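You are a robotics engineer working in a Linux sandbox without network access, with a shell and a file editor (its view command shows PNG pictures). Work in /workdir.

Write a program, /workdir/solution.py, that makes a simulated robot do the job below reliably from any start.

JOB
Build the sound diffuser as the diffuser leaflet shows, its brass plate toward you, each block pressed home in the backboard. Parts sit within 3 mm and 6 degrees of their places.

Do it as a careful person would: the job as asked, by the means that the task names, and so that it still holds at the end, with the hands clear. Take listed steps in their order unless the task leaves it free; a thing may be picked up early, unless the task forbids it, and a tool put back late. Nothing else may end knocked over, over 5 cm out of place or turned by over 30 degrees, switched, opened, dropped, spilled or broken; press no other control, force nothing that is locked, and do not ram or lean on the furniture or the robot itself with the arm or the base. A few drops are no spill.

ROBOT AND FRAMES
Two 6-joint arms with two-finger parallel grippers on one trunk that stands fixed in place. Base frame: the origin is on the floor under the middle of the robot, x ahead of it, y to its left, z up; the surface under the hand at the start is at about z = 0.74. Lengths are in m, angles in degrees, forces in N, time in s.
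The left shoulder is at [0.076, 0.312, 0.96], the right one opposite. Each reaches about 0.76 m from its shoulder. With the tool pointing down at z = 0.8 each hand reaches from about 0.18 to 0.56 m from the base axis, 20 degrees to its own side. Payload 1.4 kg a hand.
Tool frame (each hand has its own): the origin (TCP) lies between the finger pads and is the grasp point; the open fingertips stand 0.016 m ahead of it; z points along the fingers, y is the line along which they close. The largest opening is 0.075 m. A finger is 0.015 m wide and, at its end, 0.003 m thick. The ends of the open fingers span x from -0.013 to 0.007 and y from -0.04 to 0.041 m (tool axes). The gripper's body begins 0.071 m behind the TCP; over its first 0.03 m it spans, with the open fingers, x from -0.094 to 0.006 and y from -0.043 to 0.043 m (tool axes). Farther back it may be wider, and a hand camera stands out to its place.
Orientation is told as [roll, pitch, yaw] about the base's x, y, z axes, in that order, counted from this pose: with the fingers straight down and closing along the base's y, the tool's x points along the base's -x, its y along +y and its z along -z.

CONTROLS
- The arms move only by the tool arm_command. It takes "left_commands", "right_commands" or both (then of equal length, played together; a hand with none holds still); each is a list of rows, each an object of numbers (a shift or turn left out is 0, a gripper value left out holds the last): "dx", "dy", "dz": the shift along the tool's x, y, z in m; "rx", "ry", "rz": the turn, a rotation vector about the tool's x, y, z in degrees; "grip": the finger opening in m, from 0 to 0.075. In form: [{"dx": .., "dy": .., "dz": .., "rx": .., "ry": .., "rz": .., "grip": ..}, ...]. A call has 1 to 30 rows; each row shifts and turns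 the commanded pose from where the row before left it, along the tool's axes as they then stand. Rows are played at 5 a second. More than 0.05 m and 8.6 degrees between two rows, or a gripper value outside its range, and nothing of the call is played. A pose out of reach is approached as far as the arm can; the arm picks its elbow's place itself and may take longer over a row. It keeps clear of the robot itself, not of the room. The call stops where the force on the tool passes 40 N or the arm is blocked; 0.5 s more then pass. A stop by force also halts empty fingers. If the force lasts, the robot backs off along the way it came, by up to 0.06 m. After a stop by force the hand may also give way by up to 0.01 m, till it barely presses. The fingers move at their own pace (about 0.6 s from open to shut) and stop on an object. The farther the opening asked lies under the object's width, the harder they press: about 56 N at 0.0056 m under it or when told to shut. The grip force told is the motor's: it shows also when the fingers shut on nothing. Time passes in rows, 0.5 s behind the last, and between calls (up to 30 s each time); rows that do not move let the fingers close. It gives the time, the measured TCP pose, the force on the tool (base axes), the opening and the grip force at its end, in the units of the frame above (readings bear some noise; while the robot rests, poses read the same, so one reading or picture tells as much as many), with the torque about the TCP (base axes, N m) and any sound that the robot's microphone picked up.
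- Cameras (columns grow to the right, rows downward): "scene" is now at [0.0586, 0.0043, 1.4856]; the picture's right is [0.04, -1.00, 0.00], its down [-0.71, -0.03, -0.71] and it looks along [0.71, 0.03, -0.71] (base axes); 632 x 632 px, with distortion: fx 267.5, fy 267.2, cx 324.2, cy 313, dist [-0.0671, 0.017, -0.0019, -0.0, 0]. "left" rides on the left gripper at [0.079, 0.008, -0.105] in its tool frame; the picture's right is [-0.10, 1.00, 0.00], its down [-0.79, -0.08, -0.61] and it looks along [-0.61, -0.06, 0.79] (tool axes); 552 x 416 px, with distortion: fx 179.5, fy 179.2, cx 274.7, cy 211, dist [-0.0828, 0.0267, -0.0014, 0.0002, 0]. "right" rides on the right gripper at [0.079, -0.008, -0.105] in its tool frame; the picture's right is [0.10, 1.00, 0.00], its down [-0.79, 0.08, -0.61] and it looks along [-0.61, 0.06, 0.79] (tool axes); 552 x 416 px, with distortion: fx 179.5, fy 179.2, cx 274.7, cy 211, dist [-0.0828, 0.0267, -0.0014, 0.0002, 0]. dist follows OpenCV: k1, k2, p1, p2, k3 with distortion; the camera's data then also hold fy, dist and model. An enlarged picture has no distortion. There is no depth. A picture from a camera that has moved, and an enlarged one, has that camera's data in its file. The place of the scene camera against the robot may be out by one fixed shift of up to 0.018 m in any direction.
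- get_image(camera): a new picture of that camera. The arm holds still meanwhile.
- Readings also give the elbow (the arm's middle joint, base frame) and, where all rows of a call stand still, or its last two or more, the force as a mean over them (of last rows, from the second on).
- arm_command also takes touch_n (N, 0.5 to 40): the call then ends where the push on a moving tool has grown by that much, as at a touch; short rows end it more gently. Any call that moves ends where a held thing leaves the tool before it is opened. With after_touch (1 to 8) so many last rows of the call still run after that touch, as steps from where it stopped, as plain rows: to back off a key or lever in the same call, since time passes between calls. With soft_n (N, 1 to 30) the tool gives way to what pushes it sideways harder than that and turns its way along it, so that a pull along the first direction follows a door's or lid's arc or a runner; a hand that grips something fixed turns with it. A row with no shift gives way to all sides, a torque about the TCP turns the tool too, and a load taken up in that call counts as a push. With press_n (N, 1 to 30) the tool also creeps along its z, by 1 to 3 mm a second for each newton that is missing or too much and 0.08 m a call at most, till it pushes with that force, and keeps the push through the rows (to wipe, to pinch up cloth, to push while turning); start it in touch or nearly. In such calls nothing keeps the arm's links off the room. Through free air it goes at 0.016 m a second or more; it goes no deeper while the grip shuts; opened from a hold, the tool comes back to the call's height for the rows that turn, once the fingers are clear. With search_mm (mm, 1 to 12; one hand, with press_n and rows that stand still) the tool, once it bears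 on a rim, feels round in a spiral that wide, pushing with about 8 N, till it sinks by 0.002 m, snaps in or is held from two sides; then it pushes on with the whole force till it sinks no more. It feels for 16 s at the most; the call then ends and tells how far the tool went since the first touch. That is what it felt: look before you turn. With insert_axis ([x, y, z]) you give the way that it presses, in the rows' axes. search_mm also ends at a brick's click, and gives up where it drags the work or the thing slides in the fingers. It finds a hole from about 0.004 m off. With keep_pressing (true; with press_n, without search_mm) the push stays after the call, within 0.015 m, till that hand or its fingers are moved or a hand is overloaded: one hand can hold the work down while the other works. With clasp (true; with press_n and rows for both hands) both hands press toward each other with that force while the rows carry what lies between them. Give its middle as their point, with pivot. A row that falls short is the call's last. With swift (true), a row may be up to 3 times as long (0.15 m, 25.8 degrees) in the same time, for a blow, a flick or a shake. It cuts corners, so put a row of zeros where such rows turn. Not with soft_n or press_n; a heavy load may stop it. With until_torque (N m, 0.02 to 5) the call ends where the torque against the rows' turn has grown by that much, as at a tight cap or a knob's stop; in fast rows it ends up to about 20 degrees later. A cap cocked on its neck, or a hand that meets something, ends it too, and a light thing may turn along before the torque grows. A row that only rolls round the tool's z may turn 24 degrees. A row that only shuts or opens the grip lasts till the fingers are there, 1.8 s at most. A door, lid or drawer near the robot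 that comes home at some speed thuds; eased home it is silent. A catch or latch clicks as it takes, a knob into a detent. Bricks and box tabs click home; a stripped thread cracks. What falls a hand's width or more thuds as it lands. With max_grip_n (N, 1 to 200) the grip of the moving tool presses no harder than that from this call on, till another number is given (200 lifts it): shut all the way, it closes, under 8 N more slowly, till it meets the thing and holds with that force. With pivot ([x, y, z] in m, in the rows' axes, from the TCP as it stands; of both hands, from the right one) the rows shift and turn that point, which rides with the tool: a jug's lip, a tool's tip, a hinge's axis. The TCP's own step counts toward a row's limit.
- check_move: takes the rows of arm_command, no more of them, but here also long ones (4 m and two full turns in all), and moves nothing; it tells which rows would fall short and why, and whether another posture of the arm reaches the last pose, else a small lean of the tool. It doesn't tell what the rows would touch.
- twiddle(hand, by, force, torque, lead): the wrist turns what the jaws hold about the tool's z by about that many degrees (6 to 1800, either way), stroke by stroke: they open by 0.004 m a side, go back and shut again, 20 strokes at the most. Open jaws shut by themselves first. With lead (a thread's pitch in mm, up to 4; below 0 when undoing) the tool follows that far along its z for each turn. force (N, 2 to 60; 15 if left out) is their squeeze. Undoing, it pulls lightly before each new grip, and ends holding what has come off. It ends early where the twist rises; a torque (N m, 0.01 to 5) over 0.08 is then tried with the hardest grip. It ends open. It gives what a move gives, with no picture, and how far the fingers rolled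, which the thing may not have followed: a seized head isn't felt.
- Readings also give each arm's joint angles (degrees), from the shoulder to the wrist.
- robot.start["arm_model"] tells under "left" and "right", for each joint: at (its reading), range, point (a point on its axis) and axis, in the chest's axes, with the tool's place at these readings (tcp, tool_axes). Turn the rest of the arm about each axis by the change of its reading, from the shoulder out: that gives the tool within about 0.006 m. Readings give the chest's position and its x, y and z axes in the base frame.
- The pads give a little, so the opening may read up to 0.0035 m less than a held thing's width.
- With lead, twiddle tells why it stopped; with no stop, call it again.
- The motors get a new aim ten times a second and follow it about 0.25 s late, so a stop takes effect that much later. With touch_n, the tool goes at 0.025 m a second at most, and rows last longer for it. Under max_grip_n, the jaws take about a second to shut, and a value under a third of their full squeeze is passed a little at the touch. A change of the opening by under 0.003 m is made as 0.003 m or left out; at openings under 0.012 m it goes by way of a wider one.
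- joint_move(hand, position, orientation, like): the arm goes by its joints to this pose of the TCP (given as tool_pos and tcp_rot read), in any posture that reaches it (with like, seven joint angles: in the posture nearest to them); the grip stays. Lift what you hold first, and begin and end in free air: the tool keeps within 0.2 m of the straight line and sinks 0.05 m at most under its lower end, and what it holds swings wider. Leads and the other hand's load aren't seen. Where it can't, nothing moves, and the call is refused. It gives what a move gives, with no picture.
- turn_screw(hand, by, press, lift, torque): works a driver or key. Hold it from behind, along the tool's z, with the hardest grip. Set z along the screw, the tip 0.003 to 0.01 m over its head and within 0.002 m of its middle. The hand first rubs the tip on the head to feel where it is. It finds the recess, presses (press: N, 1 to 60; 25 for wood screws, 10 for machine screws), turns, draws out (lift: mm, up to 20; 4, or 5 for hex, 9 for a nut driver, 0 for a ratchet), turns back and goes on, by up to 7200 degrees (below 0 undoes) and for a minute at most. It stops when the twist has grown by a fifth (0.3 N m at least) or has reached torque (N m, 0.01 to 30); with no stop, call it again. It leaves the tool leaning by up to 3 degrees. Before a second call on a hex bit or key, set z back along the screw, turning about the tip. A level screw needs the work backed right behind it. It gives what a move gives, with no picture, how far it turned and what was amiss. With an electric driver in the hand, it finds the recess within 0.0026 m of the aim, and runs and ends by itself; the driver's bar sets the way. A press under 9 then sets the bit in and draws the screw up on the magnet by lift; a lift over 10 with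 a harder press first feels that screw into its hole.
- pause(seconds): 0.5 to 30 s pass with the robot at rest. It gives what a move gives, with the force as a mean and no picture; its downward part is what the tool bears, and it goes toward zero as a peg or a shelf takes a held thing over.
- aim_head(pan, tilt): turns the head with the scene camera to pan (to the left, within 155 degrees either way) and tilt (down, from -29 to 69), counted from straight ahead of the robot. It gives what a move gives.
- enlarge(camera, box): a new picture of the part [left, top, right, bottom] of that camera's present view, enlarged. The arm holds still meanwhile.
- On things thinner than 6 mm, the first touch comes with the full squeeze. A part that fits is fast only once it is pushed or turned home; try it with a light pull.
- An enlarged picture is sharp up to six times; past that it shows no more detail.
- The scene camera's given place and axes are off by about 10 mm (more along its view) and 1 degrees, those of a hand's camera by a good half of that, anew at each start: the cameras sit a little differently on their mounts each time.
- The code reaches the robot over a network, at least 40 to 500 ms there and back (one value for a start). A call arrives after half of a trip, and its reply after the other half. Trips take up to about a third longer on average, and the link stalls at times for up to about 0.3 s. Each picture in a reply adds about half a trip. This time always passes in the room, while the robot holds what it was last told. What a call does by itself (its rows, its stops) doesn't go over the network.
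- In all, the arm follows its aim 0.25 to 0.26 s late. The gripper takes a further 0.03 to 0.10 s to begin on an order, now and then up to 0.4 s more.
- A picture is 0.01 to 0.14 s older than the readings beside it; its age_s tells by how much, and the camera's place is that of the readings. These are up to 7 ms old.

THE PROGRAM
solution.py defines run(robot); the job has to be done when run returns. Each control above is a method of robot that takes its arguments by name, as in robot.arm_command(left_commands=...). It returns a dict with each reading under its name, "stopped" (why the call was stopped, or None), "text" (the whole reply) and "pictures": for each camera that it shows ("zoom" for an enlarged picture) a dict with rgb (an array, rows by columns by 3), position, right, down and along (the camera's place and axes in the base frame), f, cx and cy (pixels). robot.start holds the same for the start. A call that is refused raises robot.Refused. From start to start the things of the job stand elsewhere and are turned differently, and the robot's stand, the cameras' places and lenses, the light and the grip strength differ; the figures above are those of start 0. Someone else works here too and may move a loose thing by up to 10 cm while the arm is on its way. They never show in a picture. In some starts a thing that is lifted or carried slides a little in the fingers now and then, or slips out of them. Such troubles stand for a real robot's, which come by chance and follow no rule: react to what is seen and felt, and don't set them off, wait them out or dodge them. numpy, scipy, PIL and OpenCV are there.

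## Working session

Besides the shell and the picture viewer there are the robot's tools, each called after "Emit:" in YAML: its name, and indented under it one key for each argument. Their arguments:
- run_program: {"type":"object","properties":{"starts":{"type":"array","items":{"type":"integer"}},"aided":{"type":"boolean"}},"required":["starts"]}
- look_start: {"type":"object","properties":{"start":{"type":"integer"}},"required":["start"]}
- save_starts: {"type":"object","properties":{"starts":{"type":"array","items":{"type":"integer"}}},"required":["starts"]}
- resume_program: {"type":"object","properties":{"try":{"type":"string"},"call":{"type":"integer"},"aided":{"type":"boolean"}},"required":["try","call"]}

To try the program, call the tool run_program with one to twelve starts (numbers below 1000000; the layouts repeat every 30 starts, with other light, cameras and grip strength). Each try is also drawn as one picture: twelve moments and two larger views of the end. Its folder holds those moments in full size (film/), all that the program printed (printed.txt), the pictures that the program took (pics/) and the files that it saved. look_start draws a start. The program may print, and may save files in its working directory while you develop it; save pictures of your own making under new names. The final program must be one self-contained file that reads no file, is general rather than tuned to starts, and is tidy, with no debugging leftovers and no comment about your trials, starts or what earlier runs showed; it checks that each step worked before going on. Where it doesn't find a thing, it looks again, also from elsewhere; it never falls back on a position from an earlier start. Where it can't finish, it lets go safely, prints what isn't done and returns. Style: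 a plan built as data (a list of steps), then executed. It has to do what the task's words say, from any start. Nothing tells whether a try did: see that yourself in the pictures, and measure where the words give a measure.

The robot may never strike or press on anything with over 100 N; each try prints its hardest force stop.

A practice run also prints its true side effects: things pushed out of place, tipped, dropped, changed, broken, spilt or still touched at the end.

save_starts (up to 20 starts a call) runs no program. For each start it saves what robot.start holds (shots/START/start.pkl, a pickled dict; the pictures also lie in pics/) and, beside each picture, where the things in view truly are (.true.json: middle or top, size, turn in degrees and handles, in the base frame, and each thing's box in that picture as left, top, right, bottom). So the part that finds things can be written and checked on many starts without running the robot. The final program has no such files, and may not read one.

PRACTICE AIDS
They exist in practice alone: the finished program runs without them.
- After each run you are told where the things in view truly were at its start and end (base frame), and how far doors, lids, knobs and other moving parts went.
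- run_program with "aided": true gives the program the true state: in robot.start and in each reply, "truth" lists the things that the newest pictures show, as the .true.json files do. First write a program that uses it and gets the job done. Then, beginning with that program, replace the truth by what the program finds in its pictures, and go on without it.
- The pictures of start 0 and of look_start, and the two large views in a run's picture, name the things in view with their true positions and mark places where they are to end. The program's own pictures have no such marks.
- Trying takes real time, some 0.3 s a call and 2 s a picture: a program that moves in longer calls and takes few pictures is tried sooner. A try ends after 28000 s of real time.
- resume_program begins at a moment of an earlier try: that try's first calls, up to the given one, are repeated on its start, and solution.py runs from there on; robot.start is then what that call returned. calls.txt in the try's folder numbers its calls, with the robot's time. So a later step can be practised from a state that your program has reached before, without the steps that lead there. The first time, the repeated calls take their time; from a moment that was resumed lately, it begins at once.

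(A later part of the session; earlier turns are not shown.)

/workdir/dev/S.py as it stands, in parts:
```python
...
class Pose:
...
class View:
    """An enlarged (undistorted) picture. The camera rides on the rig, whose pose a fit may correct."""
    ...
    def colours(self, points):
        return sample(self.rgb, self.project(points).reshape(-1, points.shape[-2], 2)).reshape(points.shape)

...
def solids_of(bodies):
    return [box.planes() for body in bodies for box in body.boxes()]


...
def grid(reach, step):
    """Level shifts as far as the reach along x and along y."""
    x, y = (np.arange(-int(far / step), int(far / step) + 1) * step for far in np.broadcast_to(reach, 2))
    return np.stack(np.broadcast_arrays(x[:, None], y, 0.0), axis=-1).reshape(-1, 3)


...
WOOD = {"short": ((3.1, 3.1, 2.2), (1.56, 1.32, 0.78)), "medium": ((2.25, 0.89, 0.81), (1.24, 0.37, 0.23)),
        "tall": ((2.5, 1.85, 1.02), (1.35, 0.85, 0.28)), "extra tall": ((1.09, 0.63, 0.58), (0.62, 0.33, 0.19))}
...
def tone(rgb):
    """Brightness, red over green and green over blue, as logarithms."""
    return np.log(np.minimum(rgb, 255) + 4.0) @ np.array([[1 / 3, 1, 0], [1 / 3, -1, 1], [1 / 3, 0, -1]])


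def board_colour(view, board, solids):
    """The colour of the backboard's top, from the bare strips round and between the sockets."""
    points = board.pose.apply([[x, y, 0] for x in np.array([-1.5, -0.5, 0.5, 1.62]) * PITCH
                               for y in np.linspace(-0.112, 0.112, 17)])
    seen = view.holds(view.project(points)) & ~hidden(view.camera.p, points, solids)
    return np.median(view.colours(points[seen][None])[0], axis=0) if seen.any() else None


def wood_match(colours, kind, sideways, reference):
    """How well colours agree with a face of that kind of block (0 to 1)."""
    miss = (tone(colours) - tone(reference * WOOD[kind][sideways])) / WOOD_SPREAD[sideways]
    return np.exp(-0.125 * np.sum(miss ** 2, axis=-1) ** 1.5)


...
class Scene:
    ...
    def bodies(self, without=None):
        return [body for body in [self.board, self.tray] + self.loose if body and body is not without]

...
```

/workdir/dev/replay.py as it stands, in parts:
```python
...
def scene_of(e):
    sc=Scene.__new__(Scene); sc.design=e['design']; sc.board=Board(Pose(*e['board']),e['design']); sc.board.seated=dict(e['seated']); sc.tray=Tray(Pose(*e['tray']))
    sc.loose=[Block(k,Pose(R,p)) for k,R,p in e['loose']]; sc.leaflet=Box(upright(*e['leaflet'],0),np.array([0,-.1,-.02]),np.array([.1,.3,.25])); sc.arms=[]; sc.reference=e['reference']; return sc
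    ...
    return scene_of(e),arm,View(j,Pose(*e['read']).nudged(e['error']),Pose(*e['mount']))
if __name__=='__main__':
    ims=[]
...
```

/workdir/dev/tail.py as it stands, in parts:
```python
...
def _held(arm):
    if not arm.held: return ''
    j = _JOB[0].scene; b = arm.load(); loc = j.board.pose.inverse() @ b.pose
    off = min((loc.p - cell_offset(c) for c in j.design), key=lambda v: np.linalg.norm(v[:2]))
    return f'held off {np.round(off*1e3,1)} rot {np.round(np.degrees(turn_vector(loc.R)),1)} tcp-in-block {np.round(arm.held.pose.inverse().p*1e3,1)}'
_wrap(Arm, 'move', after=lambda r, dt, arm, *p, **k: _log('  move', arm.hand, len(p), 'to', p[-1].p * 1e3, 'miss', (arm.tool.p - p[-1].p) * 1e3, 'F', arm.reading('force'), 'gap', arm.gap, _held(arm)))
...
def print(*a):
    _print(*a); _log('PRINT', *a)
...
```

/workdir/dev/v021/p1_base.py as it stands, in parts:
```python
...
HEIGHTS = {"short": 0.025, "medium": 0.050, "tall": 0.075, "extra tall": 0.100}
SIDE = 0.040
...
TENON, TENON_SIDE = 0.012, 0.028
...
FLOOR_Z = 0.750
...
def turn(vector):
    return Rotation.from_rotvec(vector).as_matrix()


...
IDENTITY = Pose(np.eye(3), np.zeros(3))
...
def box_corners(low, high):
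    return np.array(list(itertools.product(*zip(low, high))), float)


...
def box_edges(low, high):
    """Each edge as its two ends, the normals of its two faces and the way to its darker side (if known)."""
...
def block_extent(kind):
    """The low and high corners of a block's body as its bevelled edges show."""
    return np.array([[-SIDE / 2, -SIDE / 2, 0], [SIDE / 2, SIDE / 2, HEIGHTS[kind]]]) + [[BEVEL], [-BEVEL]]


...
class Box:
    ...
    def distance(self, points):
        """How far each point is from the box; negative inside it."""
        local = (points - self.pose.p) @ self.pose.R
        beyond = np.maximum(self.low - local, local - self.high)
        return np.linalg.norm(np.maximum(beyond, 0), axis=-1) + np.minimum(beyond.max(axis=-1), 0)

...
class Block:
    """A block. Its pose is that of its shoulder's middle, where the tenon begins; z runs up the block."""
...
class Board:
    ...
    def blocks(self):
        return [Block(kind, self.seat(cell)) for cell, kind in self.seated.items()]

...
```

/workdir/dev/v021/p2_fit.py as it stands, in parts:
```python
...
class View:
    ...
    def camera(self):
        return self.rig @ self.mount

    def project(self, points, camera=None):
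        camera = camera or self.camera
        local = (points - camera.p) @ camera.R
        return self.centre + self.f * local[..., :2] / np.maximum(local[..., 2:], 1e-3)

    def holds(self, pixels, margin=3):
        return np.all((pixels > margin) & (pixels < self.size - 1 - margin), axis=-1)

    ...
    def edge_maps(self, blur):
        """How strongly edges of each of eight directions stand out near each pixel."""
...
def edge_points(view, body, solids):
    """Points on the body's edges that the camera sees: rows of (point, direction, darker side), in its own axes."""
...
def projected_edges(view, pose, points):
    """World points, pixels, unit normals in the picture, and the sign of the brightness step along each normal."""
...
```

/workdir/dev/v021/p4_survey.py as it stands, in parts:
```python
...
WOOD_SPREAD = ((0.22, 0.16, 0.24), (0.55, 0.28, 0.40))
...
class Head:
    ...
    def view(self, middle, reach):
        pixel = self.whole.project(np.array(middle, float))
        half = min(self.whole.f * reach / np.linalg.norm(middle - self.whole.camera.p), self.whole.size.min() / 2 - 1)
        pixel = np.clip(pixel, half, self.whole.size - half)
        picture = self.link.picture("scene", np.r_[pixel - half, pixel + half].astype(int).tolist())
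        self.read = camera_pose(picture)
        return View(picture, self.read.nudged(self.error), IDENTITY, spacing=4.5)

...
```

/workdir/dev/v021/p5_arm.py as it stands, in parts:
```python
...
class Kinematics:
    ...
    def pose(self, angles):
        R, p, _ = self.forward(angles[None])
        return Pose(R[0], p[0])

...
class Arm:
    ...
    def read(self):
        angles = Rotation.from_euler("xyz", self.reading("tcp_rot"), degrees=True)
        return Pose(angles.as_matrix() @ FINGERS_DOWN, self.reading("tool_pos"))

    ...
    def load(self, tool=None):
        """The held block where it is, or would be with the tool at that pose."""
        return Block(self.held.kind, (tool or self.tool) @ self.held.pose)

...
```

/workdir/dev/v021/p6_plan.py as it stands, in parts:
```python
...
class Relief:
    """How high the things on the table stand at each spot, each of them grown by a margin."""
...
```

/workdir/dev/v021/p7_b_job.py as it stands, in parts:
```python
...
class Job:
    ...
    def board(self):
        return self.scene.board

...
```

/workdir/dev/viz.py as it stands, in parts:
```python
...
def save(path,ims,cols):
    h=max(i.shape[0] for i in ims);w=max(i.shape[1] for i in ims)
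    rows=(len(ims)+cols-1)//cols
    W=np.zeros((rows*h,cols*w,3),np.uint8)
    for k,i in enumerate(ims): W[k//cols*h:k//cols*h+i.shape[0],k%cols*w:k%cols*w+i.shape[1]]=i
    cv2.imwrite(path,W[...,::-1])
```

```bash
cd /workdir/dev; cat viz.py; python3 - <<'E'
import pickle,numpy as np
for s in (7,13,14,15,16):
    D=pickle.load(open(f'../runs/020_start{s}/drops.pkl','rb'))
    print('start',s,len(D),'seated',len(D[0]['seated']), 'shots', [h['rgb'].shape for h in D[0]['heads']])
    prev=set()
    for i,d in enumerate(D):
        new=[t for t in d['odd'] if tuple(t['centre']) not in prev]; prev={tuple(t['centre']) for t in d['odd']}
        print('  ',i,'n',len(d['odd']),'hands',len(d['hands']),[(t['name'][:-6],t['centre'],t['yaw'],t['tilt']) for t in new])
print(D[0]['odd'][0])
E
```

```text
import numpy as np, cv2
def overlay(S,view,bodies,solids,scale=2):
    im=cv2.resize(np.clip(255*(view.rgb/255)**0.7,0,255).astype(np.uint8),None,fx=scale,fy=scale,interpolation=cv2.INTER_CUBIC)
    for b in bodies:
        pts=S.edge_points(view,b,solids)
        if not len(pts): continue
        w,px,n,sg=S.projected_edges(view,b.pose,pts)
        off,wt=S.find_edges(view,px,n,sg,1.5)
        for p,k in zip(px,wt):
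            cv2.circle(im,(int(round(((p[0]+.5)*scale-.5)*16)),int(round(((p[1]+.5)*scale-.5)*16))),int(20*scale/2+4),(0,255,0) if k>0.4 else (255,255,0),-1,cv2.LINE_AA,4)
    return im
def save(path,ims,cols):
    h=max(i.shape[0] for i in ims);w=max(i.shape[1] for i in ims)
    rows=(len(ims)+cols-1)//cols
    W=np.zeros((rows*h,cols*w,3),np.uint8)
    for k,i in enumerate(ims): W[k//cols*h:k//cols*h+i.shape[0],k%cols*w:k%cols*w+i.shape[1]]=i
    cv2.imwrite(path,W[...,::-1])
start 7 5 seated 6 shots [(632, 632, 3), (632, 632, 3), (632, 632, 3)]
   0 n 1 hands 0 [('extra tall', [0.521, 0.108, 0.806], -89.0, 0)]
   1 n 5 hands 2 [('tall', [0.668, -0.293, 0.77], -92.0, 90), ('extra tall', [0.62, -0.363, 0.77], -126.0, 90), ('tall', [0.382, -0.275, 0.762], -121.0, 93), ('tall', [0.48, -0.292, 0.77], -74.0, 90)]
   2 n 6 hands 2 [('extra tall', [0.234, 0.004, 0.76], 2.0, 90)]
   3 n 7 hands 0 [('tall', [0.325, 0.135, 0.76], 46.0, 90)]
   4 n 8 hands 2 [('medium', [0.579, -0.145, 0.792], 119.0, 90)]
start 13 10 seated 0 shots [(632, 632, 3), (632, 632, 3), (632, 632, 3)]
   0 n 1 hands 0 [('medium', [0.519, -0.22, 0.77], 1.0, 90)]
   1 n 2 hands 2 [('extra tall', [0.512, -0.351, 0.806], -83.0, 0)]
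   2 n 3 hands 0 [('tall', [0.702, 0.106, 0.77], 75.0, 90)]
   3 n 4 hands 2 [('short', [0.487, 0.115, 0.77], -155.0, 90)]
   4 n 5 hands 0 [('short', [0.47, -0.238, 0.768], -85.0, 0)]
   5 n 6 hands 2 [('tall', [0.567, -0.151, 0.792], -112.0, 90)]
   6 n 7 hands 0 [('short', [0.484, -0.091, 0.79], -89.0, 0)]
   7 n 8 hands 2 [('short', [0.478, 0.051, 0.79], -79.0, 34)]
   8 n 9 hands 0 [('extra tall', [0.563, 0.113, 0.785], 18.0, 104), ('short', [0.477, 0.052, 0.79], -75.0, 34)]
   9 n 10 hands 2 [('tall', [0.39, -0.219, 0.76], -175.0, 90)]
start 14 8 seated 3 shots [(632, 632, 3), (632, 632, 3), (632, 632, 3)]
   0 n 1 hands 0 [('medium', [0.509, -0.207, 0.77], 21.0, 90)]
   1 n 3 hands 2 [('tall', [0.474, 0.124, 0.77], -89.0, 90), ('medium', [0.386, 0.144, 0.76], -85.0, 90)]
   2 n 4 hands 0 [('extra tall', [0.51, -0.343, 0.806], -84.0, 0)]
   3 n 6 hands 2 [('short', [0.371, -0.231, 0.758], -98.0, 180), ('tall', [0.3, -0.134, 0.76], -142.0, 90)]
   4 n 7 hands 0 [('medium', [0.691, -0.06, 0.77], -58.0, 90)]
   5 n 8 hands 2 [('extra tall', [0.595, 0.148, 0.806], -90.0, 0)]
   6 n 9 hands 0 [('tall', [0.574, -0.226, 0.77], 67.0, 90)]
   7 n 10 hands 0 [('extra tall', [0.627, 0.084, 0.77], -133.0, 90), ('extra tall', [0.589, 0.222, 0.77], -112.0, 90)]
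start 15 8 seated 6 shots [(632, 632, 3), (632, 632, 3), (632, 632, 3)]
   0 n 1 hands 0 [('extra tall', [0.522, 0.106, 0.806], -88.0, 0)]
   1 n 2 hands 2 [('extra tall', [0.343, -0.438, 0.76], -124.0, 90)]
   2 n 3 hands 0 [('tall', [0.561, -0.121, 0.814], -90.0, 21)]
   3 n 4 hands 2 [('extra tall', [0.578, 0.114, 0.784], 90.0, 106)]
   4 n 5 hands 0 [('medium', [0.21, -0.019, 0.76], -100.0, 90)]
   5 n 6 hands 0 [('tall', [0.422, 0.009, 0.782], -90.0, 126)]
   6 n 7 hands 0 [('tall', [0.414, 0.004, 0.779], -101.0, 117), ('tall', [0.492, -0.025, 0.792], 112.0, 90)]
   7 n 8 hands 0 [('tall', [0.414, 0.011, 0.78], -107.0, 123), ('tall', [0.301, -0.026, 0.76], 22.0, 90)]
start 16 4 seated 9 shots [(632, 632, 3), (632, 632, 3), (632, 632, 3)]
   0 n 1 hands 0 [('extra tall', [0.51, -0.238, 0.806], -86.0, 0)]
   1 n 3 hands 2 [('tall', [0.544, -0.232, 0.77], -52.0, 90), ('extra tall', [0.487, -0.317, 0.77], -54.0, 90), ('tall', [0.433, -0.298, 0.793], -174.0, 0)]
   2 n 4 hands 2 [('extra tall', [0.311, 0.17, 0.76], -112.0, 90)]
   3 n 5 hands 0 [('extra tall', [0.595, 0.193, 0.77], 161.0, 90)]
{'name': 'extra tall block', 'centre': [0.51, -0.238, 0.806], 'size': [0.04, 0.04, 0.112], 'yaw': -86.0, 'tilt': 0, 'foot_top_z': [0.75, 0.862]}
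```

```bash
cd /workdir/dev; python3 - <<'E'
import pickle,numpy as np,cv2
from viz import save
ims=[]
for s,i in ((13,9),(14,7),(15,7),(7,4)):
    d=pickle.load(open(f'../runs/020_start{s}/drops.pkl','rb'))[i]
    ims+=[h['rgb'][100:560] for h in d['heads']]
save('../pics/m.png',ims,3)
E
```

```text
(no output)
```

View /workdir/pics/m.png

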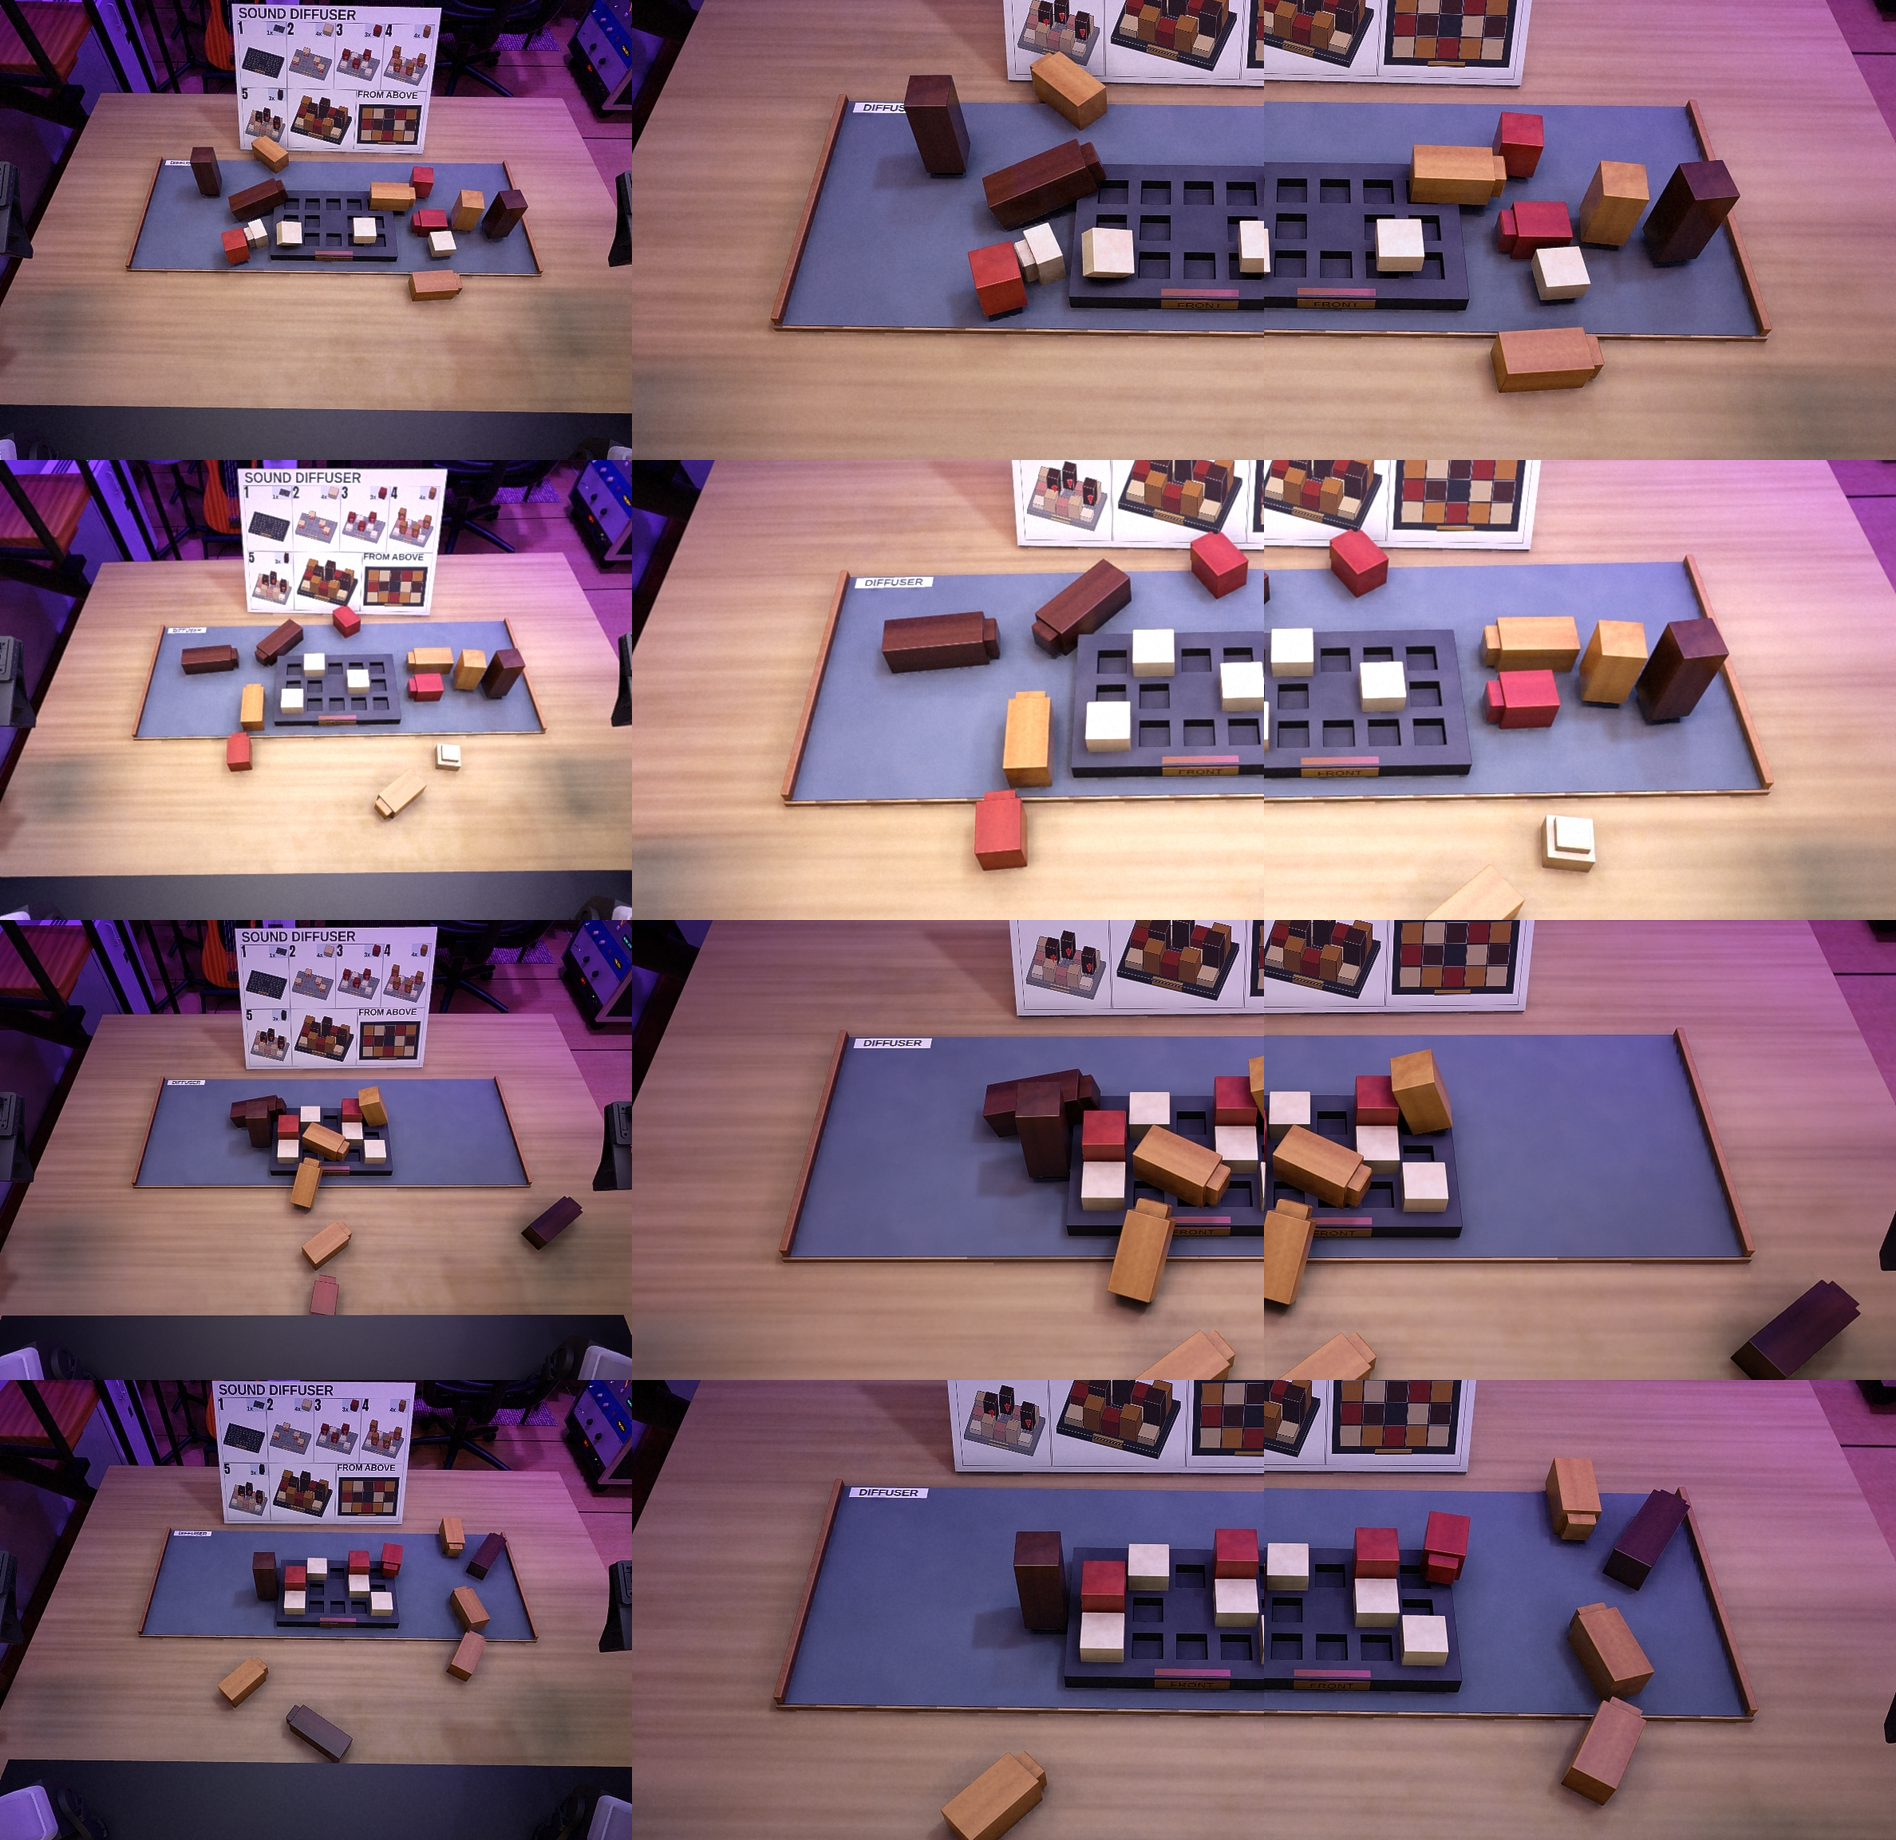

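```bash
cd /workdir/runs; for f in 01[6-9]_*/log.txt 020_*/log.txt; do if grep -q "left the tool" $f; then echo "== $f"; grep -B3 -A6 "left the tool" $f | grep -E "left the tool|grip 0.0|ODD|choose|move" | sed 's/tcp-in-block/tib/; s/held //; s/gap 0.0 //;  s/  */ /g; s/\[ /[/g' | cut -c1-170; fi; done; grep -h "LOAD" 020_start{0,4,18,19,13}/log.txt | cut -c1-100 | head -30
```

```text
== 018_start0/log.txt
[279 371.6] grip 0.0 0.0394 56.3 F [-0.5 -0.2 1.4]
[280 372.6] move right 1 to [524. -289. 850.7] miss [-2.1 -1.3 -9. ] F [-0.4 0.5 -1.5] gap 0.0394 off [8.1 -173.6 -5. ] rot [-0.1 1.2 -6.8] tib [-3. -0.8 74.7]
[281 374.9] !! arm_command [] stopped in row 8 (right hand): the thing left the tool; the commanded pose is now the measured one
[281 374.9] PRINT Seat a tall block in row 3, column 4: the right arm was stopped in row 8 (right hand): the thing left the tool; the commanded pose is now the measured o
[282 376.0] grip 0.052 0.0518 0.1 F [-0.2 -0.2 -0.5]
[283 376.8] move right 1 to [488.7 -153.6 897. ] miss [-0.5 -0.2 -3.3] F [-0.3 -0.1 -1.2] gap 0.0518 
[284 379.6] move right 4 to [300. -400. 1000.] miss [-1.6 3.9 1.3] F [0.1 0.2 -1.6] gap 0.0518 
[285 379.6] ODD tall block [0.443, -0.21, 0.77] yaw -91.0 tilt 90
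== 020_start13/log.txt
[40 46.3] move right 1 to [490.3 -364. 853. ] miss [-0.2 -0.1 -0.5] F [-0.3 -1.1 0.4] gap 0.0522 
[41 47.8] grip 0.0 0.0394 60.0 F [-0.4 -0.8 2.1]
[42 48.8] move right 1 to [490.7 -364.3 866.4] miss [-1.8 0.5 -5.1] F [0. 0.3 -2.3] gap 0.0394 off [-12.5 -245.9 -1.1] rot [0.1 0.5 6.9] tib [-4.6 -0.3 90.4]
[43 50.3] !! arm_command [] stopped in row 3 (right hand): the thing left the tool; the commanded pose is now the measured one
[43 50.3] PRINT drop trouble the right arm was stopped in row 3 (right hand): the thing left the tool; the commanded pose is now the measured one
[44 51.1] grip 0.06 0.0599 0.1 F [0.1 -0. -0.2]
[45 52.3] grip 0.06 0.0601 0.0 F [0.1 -0.3 -0. ]
[46 54.5] move right 3 to [300. -400. 1000.] miss [-0.2 1.1 2.9] F [1. -0.2 1.1] gap 0.0601 
[47 54.5] ODD extra tall block [0.512, -0.351, 0.806] yaw -83.0 tilt 0
[50 57.7] move left 3 to [489. 236.8 960. ] miss [0.6 -2.9 -5.5] F [-2.6 -0.3 -1.3] gap 0.0599 
[52 60.6] move left 2 to [420. 280. 960.] miss [-1.9 0.2 -5. ] F [2.2 0.1 -0.7] gap 0.0599 
== 020_start18/log.txt
[332 453.2] grip 0.0522 0.0522 0.1 F [0.1 0.3 -0. ]
[333 457.5] !! arm_command ['heard: thud'] stopped in row 17 (right hand): the thing left the tool; the commanded pose is now the measured one
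[333 457.5] PRINT Seat the short block of row 3, column 1: the right arm was stopped in row 17 (right hand): the thing left the tool; the commanded pose is now the measur
== 020_start19/log.txt
[111 162.3] grip 0.052 0.052 0.1 F [-0.5 -0.8 -0.8]
[112 163.1] move right 1 to [459.8 -136.8 834.6] miss [2.6 0.8 -1. ] F [-0.3 -0.3 -1.4] gap 0.0392 off [1. 1.8 49.6] rot [-0.2 -0.3 -0.5] tib [-4.8 0. 11.9]
[113 166.1] !! arm_command ['heard: thud'] stopped in row 11 (right hand): the thing left the tool; the commanded pose is now the measured one
[113 166.1] PRINT Seat the short block of row 3, column 5: the right arm was stopped in row 11 (right hand): the thing left the tool; the commanded pose is now the measur
[114 166.9] grip 0.052 0.052 0.1 F [0. -0.2 -0.3]
[115 168.1] grip 0.052 0.0518 0.0 F [-0.1 0. -0. ]
[116 169.8] move right 2 to [300. -400. 1000.] miss [-0.1 0.2 4.2] F [0. 0.9 -1.3] gap 0.0518 
[117 169.8] ODD short block [0.397, -0.225, 0.758] yaw 163.0 tilt 0
[117 169.8] ODD tall block [0.471, -0.299, 0.795] yaw -120.0 tilt 17
== 020_start4/log.txt
[103 197.8] grip 0.052 0.052 0.0 F [-0.2 -0.6 -0.3]
[104 200.6] !! arm_command [] stopped in row 10 (right hand): the thing left the tool; the commanded pose is now the measured one
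[104 200.6] PRINT Seat the short block of row 2, column 4: the right arm was stopped in row 10 (right hand): the thing left the tool; the commanded pose is now the measur
[  28   42.4]     LOAD 0.84 tib change [-0.2 -0.6  6.7] [ 0.1 -0.6 -0.1]
[  49   76.3]     LOAD 0.88 tib change [-4.  -0.3  1.3] [ 0.1 22.4 -0. ]
[  76  129.6]     LOAD 0.96 tib change [ 2.1  3.5 -2.8] [-0.   0.1 -0.3]
[ 156  238.6]     LOAD 0.91 tib change [1.9 0.  4.5] [ 0.  -4.3  0.1]
[ 177  253.4]     LOAD 0.97 tib change [-1.2 -0.6  9. ] [ 0.  -1.5  0. ]
[ 204  285.6]     LOAD 0.96 tib change [-0.7 -0.1  1.8] [-0.1  4.1  0.1]
[ 235  330.9]     LOAD 0.58 tib change [ 3.7  0.2 -5.7] [ 0.6  6.9 -0.4]
[ 237  332.8]     LOAD 0.95 tib change [10.8  1.4 -8.2] [ 0.2 -6.2 -0.3]
```

```bash
cd /workdir/dev; cat > dd.py <<'E'
from S import *
import S,pickle,time,sys
from viz import overlay,save
from replay import scene_of
np.set_printoptions(precision=2,suppress=True,linewidth=200)
def shot(h,spacing=4.5): return View(dict(rgb=h['rgb'],f=h['f'],cx=h['centre'][0],cy=h['centre'][1]),Pose(*h['rig']),Pose(*h['mount']),spacing)
def records():
    for s in (7,13,14,15,16):
        for i,d in enumerate(pickle.load(open(f'../runs/020_start{s}/drops.pkl','rb'))): yield s,i,d
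def offset(d):
    t=next(t for t in d['truth'] if 'backboard' in t['name']); return np.r_[np.array(t['centre'][:2])-d['board'][1][:2],0]
E
python3 - <<'E'
from dd import *
# colours of the upper faces of fallen blocks against the reference, head and hand
for s,i,d in records():
    if i not in (3,4,7,9): continue
    sc=scene_of(d); W=offset(d); v=shot(d['heads'][0])
    print(s,i,'ref',d['reference'],'now',board_colour(v,sc.board,solids_of(sc.bodies())), 'hands',[board_colour(shot(h),sc.board,solids_of(sc.bodies())) for h in d['hands']])
    for t in d['odd']:
        if abs(t['tilt']-90)<4:
            p=np.array(t['centre'])-W+[0,0,.02]; c=v.colours(p+grid(.006,.003)[None])[0].mean(0)
            print('    ',t['name'][:5],t['centre'][:2],(tone(c)-tone(d['reference']*WOOD[t['name'][:-6]][0])),round(float(wood_match(c,t['name'][:-6],0,d['reference'])),2))
E
```

```text
Traceback (most recent call last):
  File "<stdin>", line 5, in <module>
  File "/workdir/dev/dd.py", line 11, in offset
    t=next(t for t in d['truth'] if 'backboard' in t['name']); return np.r_[np.array(t['centre'][:2])-d['board'][1][:2],0]
StopIteration
```

```bash
cd /workdir/dev; python3 - <<'E'
s=open('dd.py').read()
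s=s[:s.index('def offset')]+'''def offset(d):
    T=[t for t in d['truth'] if 'block' in t['name'] and t['tilt']<2]; o=[]
    sc=scene_of(d)
    for b in sc.loose+sc.board.blocks():
        m=min((np.array(t['centre'][:2])-b.pose.p[:2] for t in T),key=np.linalg.norm,default=np.ones(2))
        if np.linalg.norm(m)<.02: o.append(m)
    return np.r_[np.median(o,axis=0),0]
'''
open('dd.py','w').write(s)
E
python3 - <<'E'
from dd import *
for s,i,d in records():
    if i not in (3,4,7,9): continue
    sc=scene_of(d); W=offset(d); v=shot(d['heads'][0])
    print(s,i,W*1e3,'ref',d['reference'],'now',board_colour(v,sc.board,solids_of(sc.bodies())), 'hands',[board_colour(shot(h),sc.board,solids_of(sc.bodies())) for h in d['hands']])
    if i==3 and s!=16: continue
    for t in d['odd']:
        if abs(t['tilt']-90)<4:
            p=np.array(t['centre'])-W+[0,0,.02]; c=v.colours(p+grid(.006,.003)[None])[0].mean(0)
            print('    ',t['name'][:5],t['centre'][:2],(tone(c)-tone(d['reference']*WOOD[t['name'][:-6]][0])),round(float(wood_match(c,t['name'][:-6],0,d['reference'])),2))
E
```

```text
7 3 [nan  0.] ref [56.15 48.94 93.11] now [47.22 40.65 80.71] hands []
7 4 [nan  0.] ref [56.15 48.94 93.11] now [44.03 37.23 76.26] hands [array([46.75, 37.86, 59.76], dtype=float32), array([48.43, 39.58, 69.83], dtype=float32)]
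numpy/_core/fromnumeric.py:3860: RuntimeWarning: Mean of empty slice.
  return _methods._mean(a, axis=axis, dtype=dtype,
numpy/_core/_methods.py:144: RuntimeWarning: invalid value encountered in scalar divide
  ret = ret.dtype.type(ret / rcount)
Traceback (most recent call last):
  File "<stdin>", line 9, in <module>
ValueError: operands could not be broadcast together with shapes (3,) (2,) 
```

```bash
cd /workdir/dev; python3 - <<'E'
from dd import *
for s,i,d in records():
    if i==3: print(s,d['board'][1],[(t['name'][:6],t.get('centre'),t.get('tilt')) for t in d['truth']][:20])
E
```

```text
7 [ 0.54 -0.05  0.77] [('short ', [0.478, 0.05, 0.779], 0), ('tall b', [0.668, -0.293, 0.77], 90), ('medium', [0.53, -0.215, 0.781], 0), ('tall b', [0.325, 0.135, 0.76], 90), ('short ', [0.478, -0.118, 0.779], 0), ('medium', [0.52, 0.05, 0.791], 0), ('extra ', [0.521, 0.108, 0.806], 0), ('short ', [0.52, -0.076, 0.779], 0), ('extra ', [0.62, -0.363, 0.77], 90), ('tall b', [0.382, -0.275, 0.762], 93), ('short ', [0.562, 0.008, 0.779], 0), ('extra ', [0.234, 0.004, 0.76], 90), ('medium', [0.562, -0.076, 0.791], 0), ('tall b', [0.48, -0.292, 0.77], 90), ('reel d', [0.258, 0.625, 0.894], None), ('reel d', [0.216, 0.625, 0.894], None)]
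13 [ 0.51 -0.03  0.77] [('short ', [0.487, 0.115, 0.77], 90), ('tall b', [0.61, -0.29, 0.793], 0), ('medium', [0.519, -0.22, 0.77], 90), ('tall b', [0.702, 0.106, 0.77], 90), ('short ', [0.45, -0.215, 0.768], 0), ('medium', [0.452, 0.146, 0.781], 0), ('extra ', [0.53, 0.22, 0.806], 0), ('short ', [0.531, 0.145, 0.768], 0), ('extra ', [0.512, -0.351, 0.806], 0), ('tall b', [0.45, -0.29, 0.793], 0), ('short ', [0.61, 0.145, 0.768], 0), ('extra ', [0.61, 0.22, 0.806], 0), ('medium', [0.61, -0.215, 0.781], 0), ('tall b', [0.53, -0.29, 0.793], 0), ('reel d', [0.258, 0.625, 0.894], None), ('reel d', [0.216, 0.625, 0.894], None)]
14 [ 0.51 -0.03  0.77] [('short ', [0.475, 0.049, 0.779], 0), ('tall b', [0.61, -0.29, 0.793], 0), ('medium', [0.509, -0.207, 0.77], 90), ('tall b', [0.474, 0.124, 0.77], 90), ('short ', [0.371, -0.231, 0.758], 180), ('medium', [0.386, 0.144, 0.76], 90), ('extra ', [0.53, 0.22, 0.806], 0), ('short ', [0.517, -0.077, 0.779], 0), ('extra ', [0.51, -0.343, 0.806], 0), ('tall b', [0.3, -0.134, 0.76], 90), ('short ', [0.559, 0.007, 0.779], 0), ('extra ', [0.61, 0.22, 0.806], 0), ('medium', [0.61, -0.215, 0.781], 0), ('tall b', [0.53, -0.29, 0.793], 0), ('reel d', [0.258, 0.625, 0.894], None), ('reel d', [0.216, 0.625, 0.894], None)]
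15 [ 0.53 -0.03  0.77] [('short ', [0.478, 0.049, 0.779], 0), ('tall b', [0.561, -0.121, 0.814], 21), ('medium', [0.53, -0.215, 0.781], 0), ('tall b', [0.51, 0.295, 0.793], 0), ('short ', [0.477, -0.119, 0.779], 0), ('medium', [0.52, 0.049, 0.791], 0), ('extra ', [0.522, 0.106, 0.806], 0), ('short ', [0.562, 0.007, 0.779], 0), ('extra ', [0.343, -0.438, 0.76], 90), ('tall b', [0.45, -0.29, 0.793], 0), ('short ', [0.519, -0.077, 0.779], 0), ('extra ', [0.578, 0.114, 0.784], 106), ('medium', [0.561, -0.077, 0.791], 0), ('tall b', [0.53, -0.29, 0.793], 0), ('reel d', [0.258, 0.625, 0.894], None), ('reel d', [0.216, 0.625, 0.894], None)]
16 [ 0.52 -0.02  0.77] [('short ', [0.475, 0.049, 0.779], 0), ('tall b', [0.544, -0.232, 0.77], 90), ('medium', [0.475, -0.035, 0.791], 0), ('tall b', [0.559, 0.05, 0.804], 0), ('short ', [0.475, -0.119, 0.779], 0), ('medium', [0.517, 0.05, 0.791], 0), ('extra ', [0.311, 0.17, 0.76], 90), ('short ', [0.517, -0.076, 0.779], 0), ('extra ', [0.487, -0.317, 0.77], 90), ('tall b', [0.433, -0.298, 0.793], 0), ('short ', [0.559, 0.008, 0.779], 0), ('extra ', [0.595, 0.193, 0.77], 90), ('medium', [0.559, -0.076, 0.791], 0), ('tall b', [0.559, -0.118, 0.804], 0)]
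```

```bash
cd /workdir/dev; python3 - <<'E'
s=open('dd.py').read()
s=s[:s.index('def offset')]+'''def offset(d): return np.r_[np.array([.519,-.035])-d['board'][1][:2],0]
'''
open('dd.py','w').write(s)
E
python3 - <<'E'
from dd import *
for s,i,d in records():
    if i not in (3,4,7,9): continue
    sc=scene_of(d); W=offset(d); v=shot(d['heads'][0])
    print(s,i,W*1e3,'ref',d['reference'],'now',board_colour(v,sc.board,solids_of(sc.bodies())), 'hands',[board_colour(shot(h),sc.board,solids_of(sc.bodies())) for h in d['hands']])
    if i==3 and s!=16 or i==4 and s!=7 or i==7 and s==13: continue
    for t in d['odd']:
        if abs(t['tilt']-90)<4:
            p=np.array(t['centre'])-W+[0,0,.02]; c=v.colours(p+grid(.006,.003)[None])[0].mean(0)
            print('    ',t['name'][:5],t['centre'][:2],(tone(c)-tone(d['reference']*WOOD[t['name'][:-6]][0])),round(float(wood_match(c,t['name'][:-6],0,d['reference'])),2))
E
```

```text
7 3 [-22.66  10.89   0.  ] ref [56.15 48.94 93.11] now [47.22 40.65 80.71] hands []
7 4 [-22.66  10.89   0.  ] ref [56.15 48.94 93.11] now [44.03 37.23 76.26] hands [array([46.75, 37.86, 59.76], dtype=float32), array([48.43, 39.58, 69.83], dtype=float32)]
     tall  [0.668, -0.293] [0.18 0.07 0.08] 0.88
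     mediu [0.579, -0.145] [ 0.    0.29 -0.13] 0.41
     tall  [0.325, 0.135] [ 0.13 -0.05  0.29] 0.72
     extra [0.62, -0.363] [-0.05  0.28 -0.33] 0.23
     tall  [0.382, -0.275] [ 0.12  0.   -0.01] 0.98
     extra [0.234, 0.004] [ 0.53 -0.39  0.3 ] 0.0
     tall  [0.48, -0.292] [0.1  0.03 0.09] 0.97
13 3 [10.02 -1.82  0.  ] ref [ 78.14  69.92 109.02] now [ 77.76  69.63 108.69] hands [array([79.55, 71.06, 99.31], dtype=float32), array([ 81.22,  73.  , 104.3 ], dtype=float32)]
13 4 [10.02 -1.82  0.  ] ref [ 78.14  69.92 109.02] now [ 77.27  69.37 108.47] hands []
13 7 [10.02 -1.82  0.  ] ref [ 78.14  69.92 109.02] now [ 74.28  66.14 104.62] hands [array([70.74, 62.33, 97.04], dtype=float32), array([ 77.53,  67.74, 111.88], dtype=float32)]
13 9 [10.02 -1.82  0.  ] ref [ 78.14  69.92 109.02] now [ 73.93  65.16 104.28] hands [array([70.84, 58.51, 94.91], dtype=float32), array([ 74.  ,  63.26, 105.  ], dtype=float32)]
     short [0.487, 0.115] [-0.02 -0.02  0.08] 0.99
     tall  [0.567, -0.151] [ 0.11 -0.03  0.05] 0.98
     mediu [0.519, -0.22] [-0.    0.14 -0.14] 0.87
     tall  [0.702, 0.106] [-0.   -0.    0.14] 0.98
     tall  [0.39, -0.219] [ 0.04  0.   -0.06] 1.0
14 3 [11.93 -0.9   0.  ] ref [118.72 110.75 152.78] now [120.88 107.92 149.75] hands [array([106.78,  91.03, 126.44], dtype=float32), array([103.98,  90.03, 132.24], dtype=float32)]
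14 4 [11.93 -0.9   0.  ] ref [118.72 110.75 152.78] now [120.43 107.38 149.27] hands []
14 7 [11.93 -0.9   0.  ] ref [118.72 110.75 152.78] now [120.66 108.   148.98] hands []
     tall  [0.574, -0.226] [ 0.01  0.02 -0.07] 1.0
     mediu [0.509, -0.207] [-0.02  0.02 -0.14] 0.97
     tall  [0.474, 0.124] [-0.04  0.01  0.09] 0.99
     mediu [0.386, 0.144] [-0.06 -0.12  0.22] 0.8
     extra [0.627, 0.084] [-0.01  0.03  0.15] 0.97
     tall  [0.3, -0.134] [ 0.09 -0.08 -0.13] 0.93
     extra [0.589, 0.222] [-0.17  0.04  0.15] 0.87
     mediu [0.691, -0.06] [-0.08  0.04 -0.04] 0.98
15 3 [-8.95 -6.89  0.  ] ref [ 69.66  61.16 100.02] now [60.44 50.11 73.99] hands [array([63.72, 51.57, 70.59], dtype=float32), array([58.61, 50.06, 71.31], dtype=float32)]
15 4 [-8.95 -6.89  0.  ] ref [ 69.66  61.16 100.02] now [60.17 49.79 74.62] hands []
15 7 [-8.95 -6.89  0.  ] ref [ 69.66  61.16 100.02] now [60.59 46.17 70.53] hands []
     mediu [0.21, -0.019] [ 0.2  -0.43  0.25] 0.03
     extra [0.343, -0.438] [-0.46  0.13 -0.21] 0.18
     tall  [0.301, -0.026] [ 0.12 -0.05  0.05] 0.96
     tall  [0.492, -0.025] [ 0.15 -0.04  0.13] 0.91
16 3 [  0.94 -11.43   0.  ] ref [ 75.06  67.67 104.5 ] now [65.24 56.7  74.09] hands []
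     tall  [0.544, -0.232] [0.09 0.03 0.01] 0.99
     extra [0.311, 0.17] [ 0.15 -0.22  0.31] 0.36
     extra [0.487, -0.317] [ 0.5  -0.1   0.21] 0.13
     extra [0.595, 0.193] [-0.3   0.18  0.16] 0.44
```

```bash
cd /workdir/dev; cat > f1.py <<'E'
from dd import *
import copy

ATTITUDES = np.array([turn(np.radians(heading) * Z) @ turn(np.radians(tilt) * Y) @ turn(np.radians(roll) * Z)
                      for tilt, count in ((0, 1), (15, 8), (30, 12), (45, 18), (60, 20), (75, 24), (90, 36))
                      for heading in np.arange(count) * 360 / count if tilt < 90 or heading < 180
                      for roll in range(0, 90, 15)])
def is_flat(R): return np.abs(R[..., 2, :]).max(axis=-1) > 0.9995

def visible_edges(self):
    boxes = self.boxes()[:1 if self.standing else 2]
    return np.array([edge for box in boxes for edge in box_edges(box.low, box.high)])
Block.visible_edges = visible_edges

def unexplained(view, bodies, hiding):
    """The view with the edges of the known bodies wiped out."""
    solids, keep = solids_of(bodies) + list(hiding), np.ones(view.rgb.shape[:2], np.float32)
    for body in bodies:
        _, pixels, normals, _ = projected_edges(view, body.pose, edge_points(view, body, solids))
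        along = normals[:, ::-1] * [1, -1] * view.spacing * 0.8
        cv2.polylines(keep, np.stack([pixels - along, pixels + along], axis=1).round().astype(np.int32), False, 0, 4)
    rest = copy.copy(view)
    keep = cv2.GaussianBlur(keep, (0, 0), 1.0)[..., None]
    rest.gx, rest.gy, rest.maps = view.gx * keep, view.gy * keep, {}
    return rest

def wood_match2(colours, kind, sideways, reference):
    miss = (tone(colours) - tone(reference * WOOD[kind][sideways])) / WOOD_SPREAD[sideways]
    return 1 / (1 + np.sum(miss ** 2, axis=-1) ** 1.5 / 12)

def ground_points(view, pixels, height):
    rays = np.c_[(pixels - view.centre) / view.f, np.ones(len(pixels))] @ view.camera.R.T
    return view.camera.p + rays * ((height - view.camera.p[2]) / rays[:, 2])[:, None]

def block_candidates2(view, kind, attitudes, reference, ground, area, count=14):
    low, high = block_extent(kind) - HEIGHTS[kind] / 2 * Z
    edges = np.array(box_edges(low, high))
    shares = np.array([0.15, 0.38, 0.62, 0.85])[:, None, None]
    points = (edges[:, 0] + shares * (edges[:, 1] - edges[:, 0])).reshape(-1, 3)
    edges = np.tile(edges, (4, 1, 1))
    inner = box_corners(low * 0.5, high * 0.5)
    scale = view.f * SIDE / np.linalg.norm(ground_points(view, view.size[None] / 2, FLOOR_Z + SIDE)[0] - view.camera.p)
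    blur, stride = round(max(scale / 16, 1.5), 1), max(int(scale / 11), 2)
    maps = view.edge_maps(blur)
    colour = np.maximum(*(wood_match2(view.rgb, kind, side, reference) for side in (0, 1))).astype(np.float32)
    size = int(1.5 * scale)
    promise = cv2.blur(cv2.dilate(maps.max(axis=0), np.ones((stride * 2, stride * 2))), (size, size)) * cv2.blur(colour, (size // 3, size // 3))
    spots = np.argwhere(promise[::stride, ::stride] > PROMISE)[:, ::-1] * stride
    where = ground_points(view, spots, FLOOR_Z + 0.03)
    spots = spots[(area.distance(where) < 0)]
    if len(spots) == 0: return []
    tiles = np.unique(spots // int(2 * scale), axis=0, return_inverse=True)[1].ravel()
    half = np.abs(attitudes[:, 2]) @ high + TENON * (np.abs(attitudes[:, 2, 2]) > 0.95)
    turned = lambda vectors: vectors @ attitudes.transpose(0, 2, 1)
    T = [turned(x) for x in (points, edges[:, 1] - edges[:, 0], edges[:, 2], edges[:, 3], inner)]
    scores, (width, height) = np.zeros((len(spots), len(attitudes)), np.float32), view.size
    for tile in range(tiles.max() + 1):
        own = spots[tiles == tile]
        pixel = np.tile(own.mean(axis=0), (len(attitudes), 1))
        middles = ground_points(view, pixel, ground(ground_points(view, pixel[:1], FLOOR_Z + 0.03))[0] + half)[:, None]
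        world = middles + T[0]
        pixels = view.project(world)
        along = view.project(world + 0.01 * T[1]) - pixels
        sight = view.camera.p - world
        weights = (np.maximum((sight * T[2]).sum(axis=-1), (sight * T[3]).sum(axis=-1)) > 0) * np.sqrt(np.linalg.norm(along, axis=-1))
        bins = np.round(np.arctan2(along[..., 0], -along[..., 1]) * 8 / np.pi).astype(int) % 8
        base = (own @ [1, width])[:, None, None]
        offsets = lambda px: np.round(px - pixel[:, None]).astype(int) @ [1, width]
        e = np.einsum("sap,ap->sa", maps.take(base + (bins * width * height + offsets(pixels)), mode="clip"), (weights / weights.sum(axis=1, keepdims=True)).astype(np.float32))
        c = colour.take(base + offsets(view.project(middles + T[4])), mode="clip").mean(axis=-1)
        scores[tiles == tile] = e * (0.3 + 0.7 * c) * np.where(is_flat(attitudes), 1.15, 1)
    found = []
    axes = attitudes[:, :, 2]
    while len(found) < count and scores.max() > 0.05:
        s, a = np.unravel_index(scores.argmax(), scores.shape)
        found.append((spots[s], attitudes[a], scores[s, a]))
        near = np.linalg.norm(spots - spots[s], axis=1)
        alike = np.abs(attitudes.transpose(0, 2, 1) @ attitudes[a])
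        alike = (alike[:, 2, 2] > 0.93) & (alike[:, 0, :2].max(axis=1) > 0.93) & (is_flat(attitudes) <= is_flat(attitudes[a]))
        scores[np.ix_(near < 0.4 * scale, alike)] = 0
        scores[near < scale] *= 0.93
    STAT.append(len(spots))
    return found
PROMISE=0.06; STAT=[]
AREA=Box(IDENTITY,np.array([0.17,-0.6,0]),np.array([0.75,0.55,2]))
if __name__=='__main__':
    for s,i,d in records():
        if (s,i) not in ((13,9),(14,7),(15,7),(7,4),(16,3)): continue
        sc=scene_of(d); W=offset(d); relief=Relief([b for b in sc.tray.boxes()[:1]+sc.board.boxes()[:1]],0)
        ground=lambda p: relief.heights[tuple(np.clip(relief.spots(p),0,np.array(relief.SHAPE)-1).T)]
        for h in d['heads'][:2]:
            v=shot(h); t0=time.time(); rest=unexplained(v,sc.bodies(),[]); out=[]
            for kind in HEIGHTS:
                T=[t for t in d['odd'] if t['name']==kind+' block']
                if not T: continue
                C=block_candidates2(rest,kind,ATTITUDES,d['reference'],ground,AREA,30)
                for t in T:
                    px=v.project(np.array(t['centre'])-W)
                    if not v.holds(px,15): continue
                    sc_=v.f*.04/.85
                    r=[k for k,(p,R,_) in enumerate(C) if np.linalg.norm(p-px)<.45*sc_ and abs(abs(R[2,2])-abs(np.cos(np.radians(t['tilt']))))<.3]
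                    out.append((kind[0],t['tilt'],r[0] if r else None,round(float(C[r[0]][2]),2) if r else 0))
            print(s,i,f'{time.time()-t0:.1f}s',STAT,out); STAT.clear()
E
python3 f1.py
```

```text
7 4 9.0s [7415, 29214, 17682] [('m', 90, 1, 0.41), ('t', 90, 8, 0.41), ('t', 90, 3, 0.48), ('t', 93, 1, 0.59), ('t', 90, 0, 0.67), ('e', 0, 0, 0.59), ('e', 90, 4, 0.42), ('e', 90, 18, 0.31)]
7 4 4.7s [4329, 15846, 10480] [('t', 90, 0, 0.42), ('e', 0, 0, 0.53)]
13 9 10.9s [28996, 8203, 24524, 15560] [('s', 90, 8, 0.57), ('s', 0, 2, 0.72), ('s', 0, 0, 0.75), ('s', 34, 1, 0.73), ('m', 90, 0, 0.5), ('t', 90, 1, 0.53), ('t', 90, 2, 0.51), ('t', 90, 3, 0.5), ('e', 104, 0, 0.54), ('e', 0, 1, 0.52)]
13 9 7.5s [17300, 5780, 14413, 11458] [('s', 90, 2, 0.51), ('s', 34, 0, 0.6), ('t', 90, 0, 0.43), ('e', 104, 0, 0.46)]
14 7 10.7s [28346, 6461, 25471, 15533] [('s', 180, 12, 0.47), ('m', 90, 0, 0.57), ('m', 90, 1, 0.54), ('m', 90, 2, 0.52), ('t', 90, 2, 0.5), ('t', 90, 0, 0.66), ('t', 90, 5, 0.43), ('e', 90, 3, 0.51), ('e', 0, 1, 0.59), ('e', 90, 0, 0.61)]
14 7 8.0s [19174, 5426, 17298, 12070] [('m', 90, 1, 0.42), ('m', 90, 0, 0.5), ('t', 90, 0, 0.51), ('e', 90, 1, 0.47), ('e', 90, 0, 0.52)]
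15 7 8.1s [7853, 26427, 17042] [('m', 90, None, 0), ('t', 21, 2, 0.42), ('t', 123, None, 0), ('t', 90, 0, 0.53), ('t', 90, 1, 0.44), ('e', 0, 1, 0.49), ('e', 90, 2, 0.48), ('e', 106, None, 0)]
15 7 5.2s [5976, 16538, 11312] [('t', 123, 9, 0.33), ('t', 90, 0, 0.44), ('t', 90, 1, 0.41), ('e', 0, 0, 0.45), ('e', 106, 2, 0.33)]
16 3 6.6s [26325, 15467] [('t', 90, 1, 0.59), ('t', 0, 0, 0.61), ('e', 90, 1, 0.52), ('e', 90, None, 0), ('e', 90, 0, 0.6)]
16 3 5.2s [17460, 11851] [('e', 90, 1, 0.4), ('e', 90, 0, 0.55)]
```

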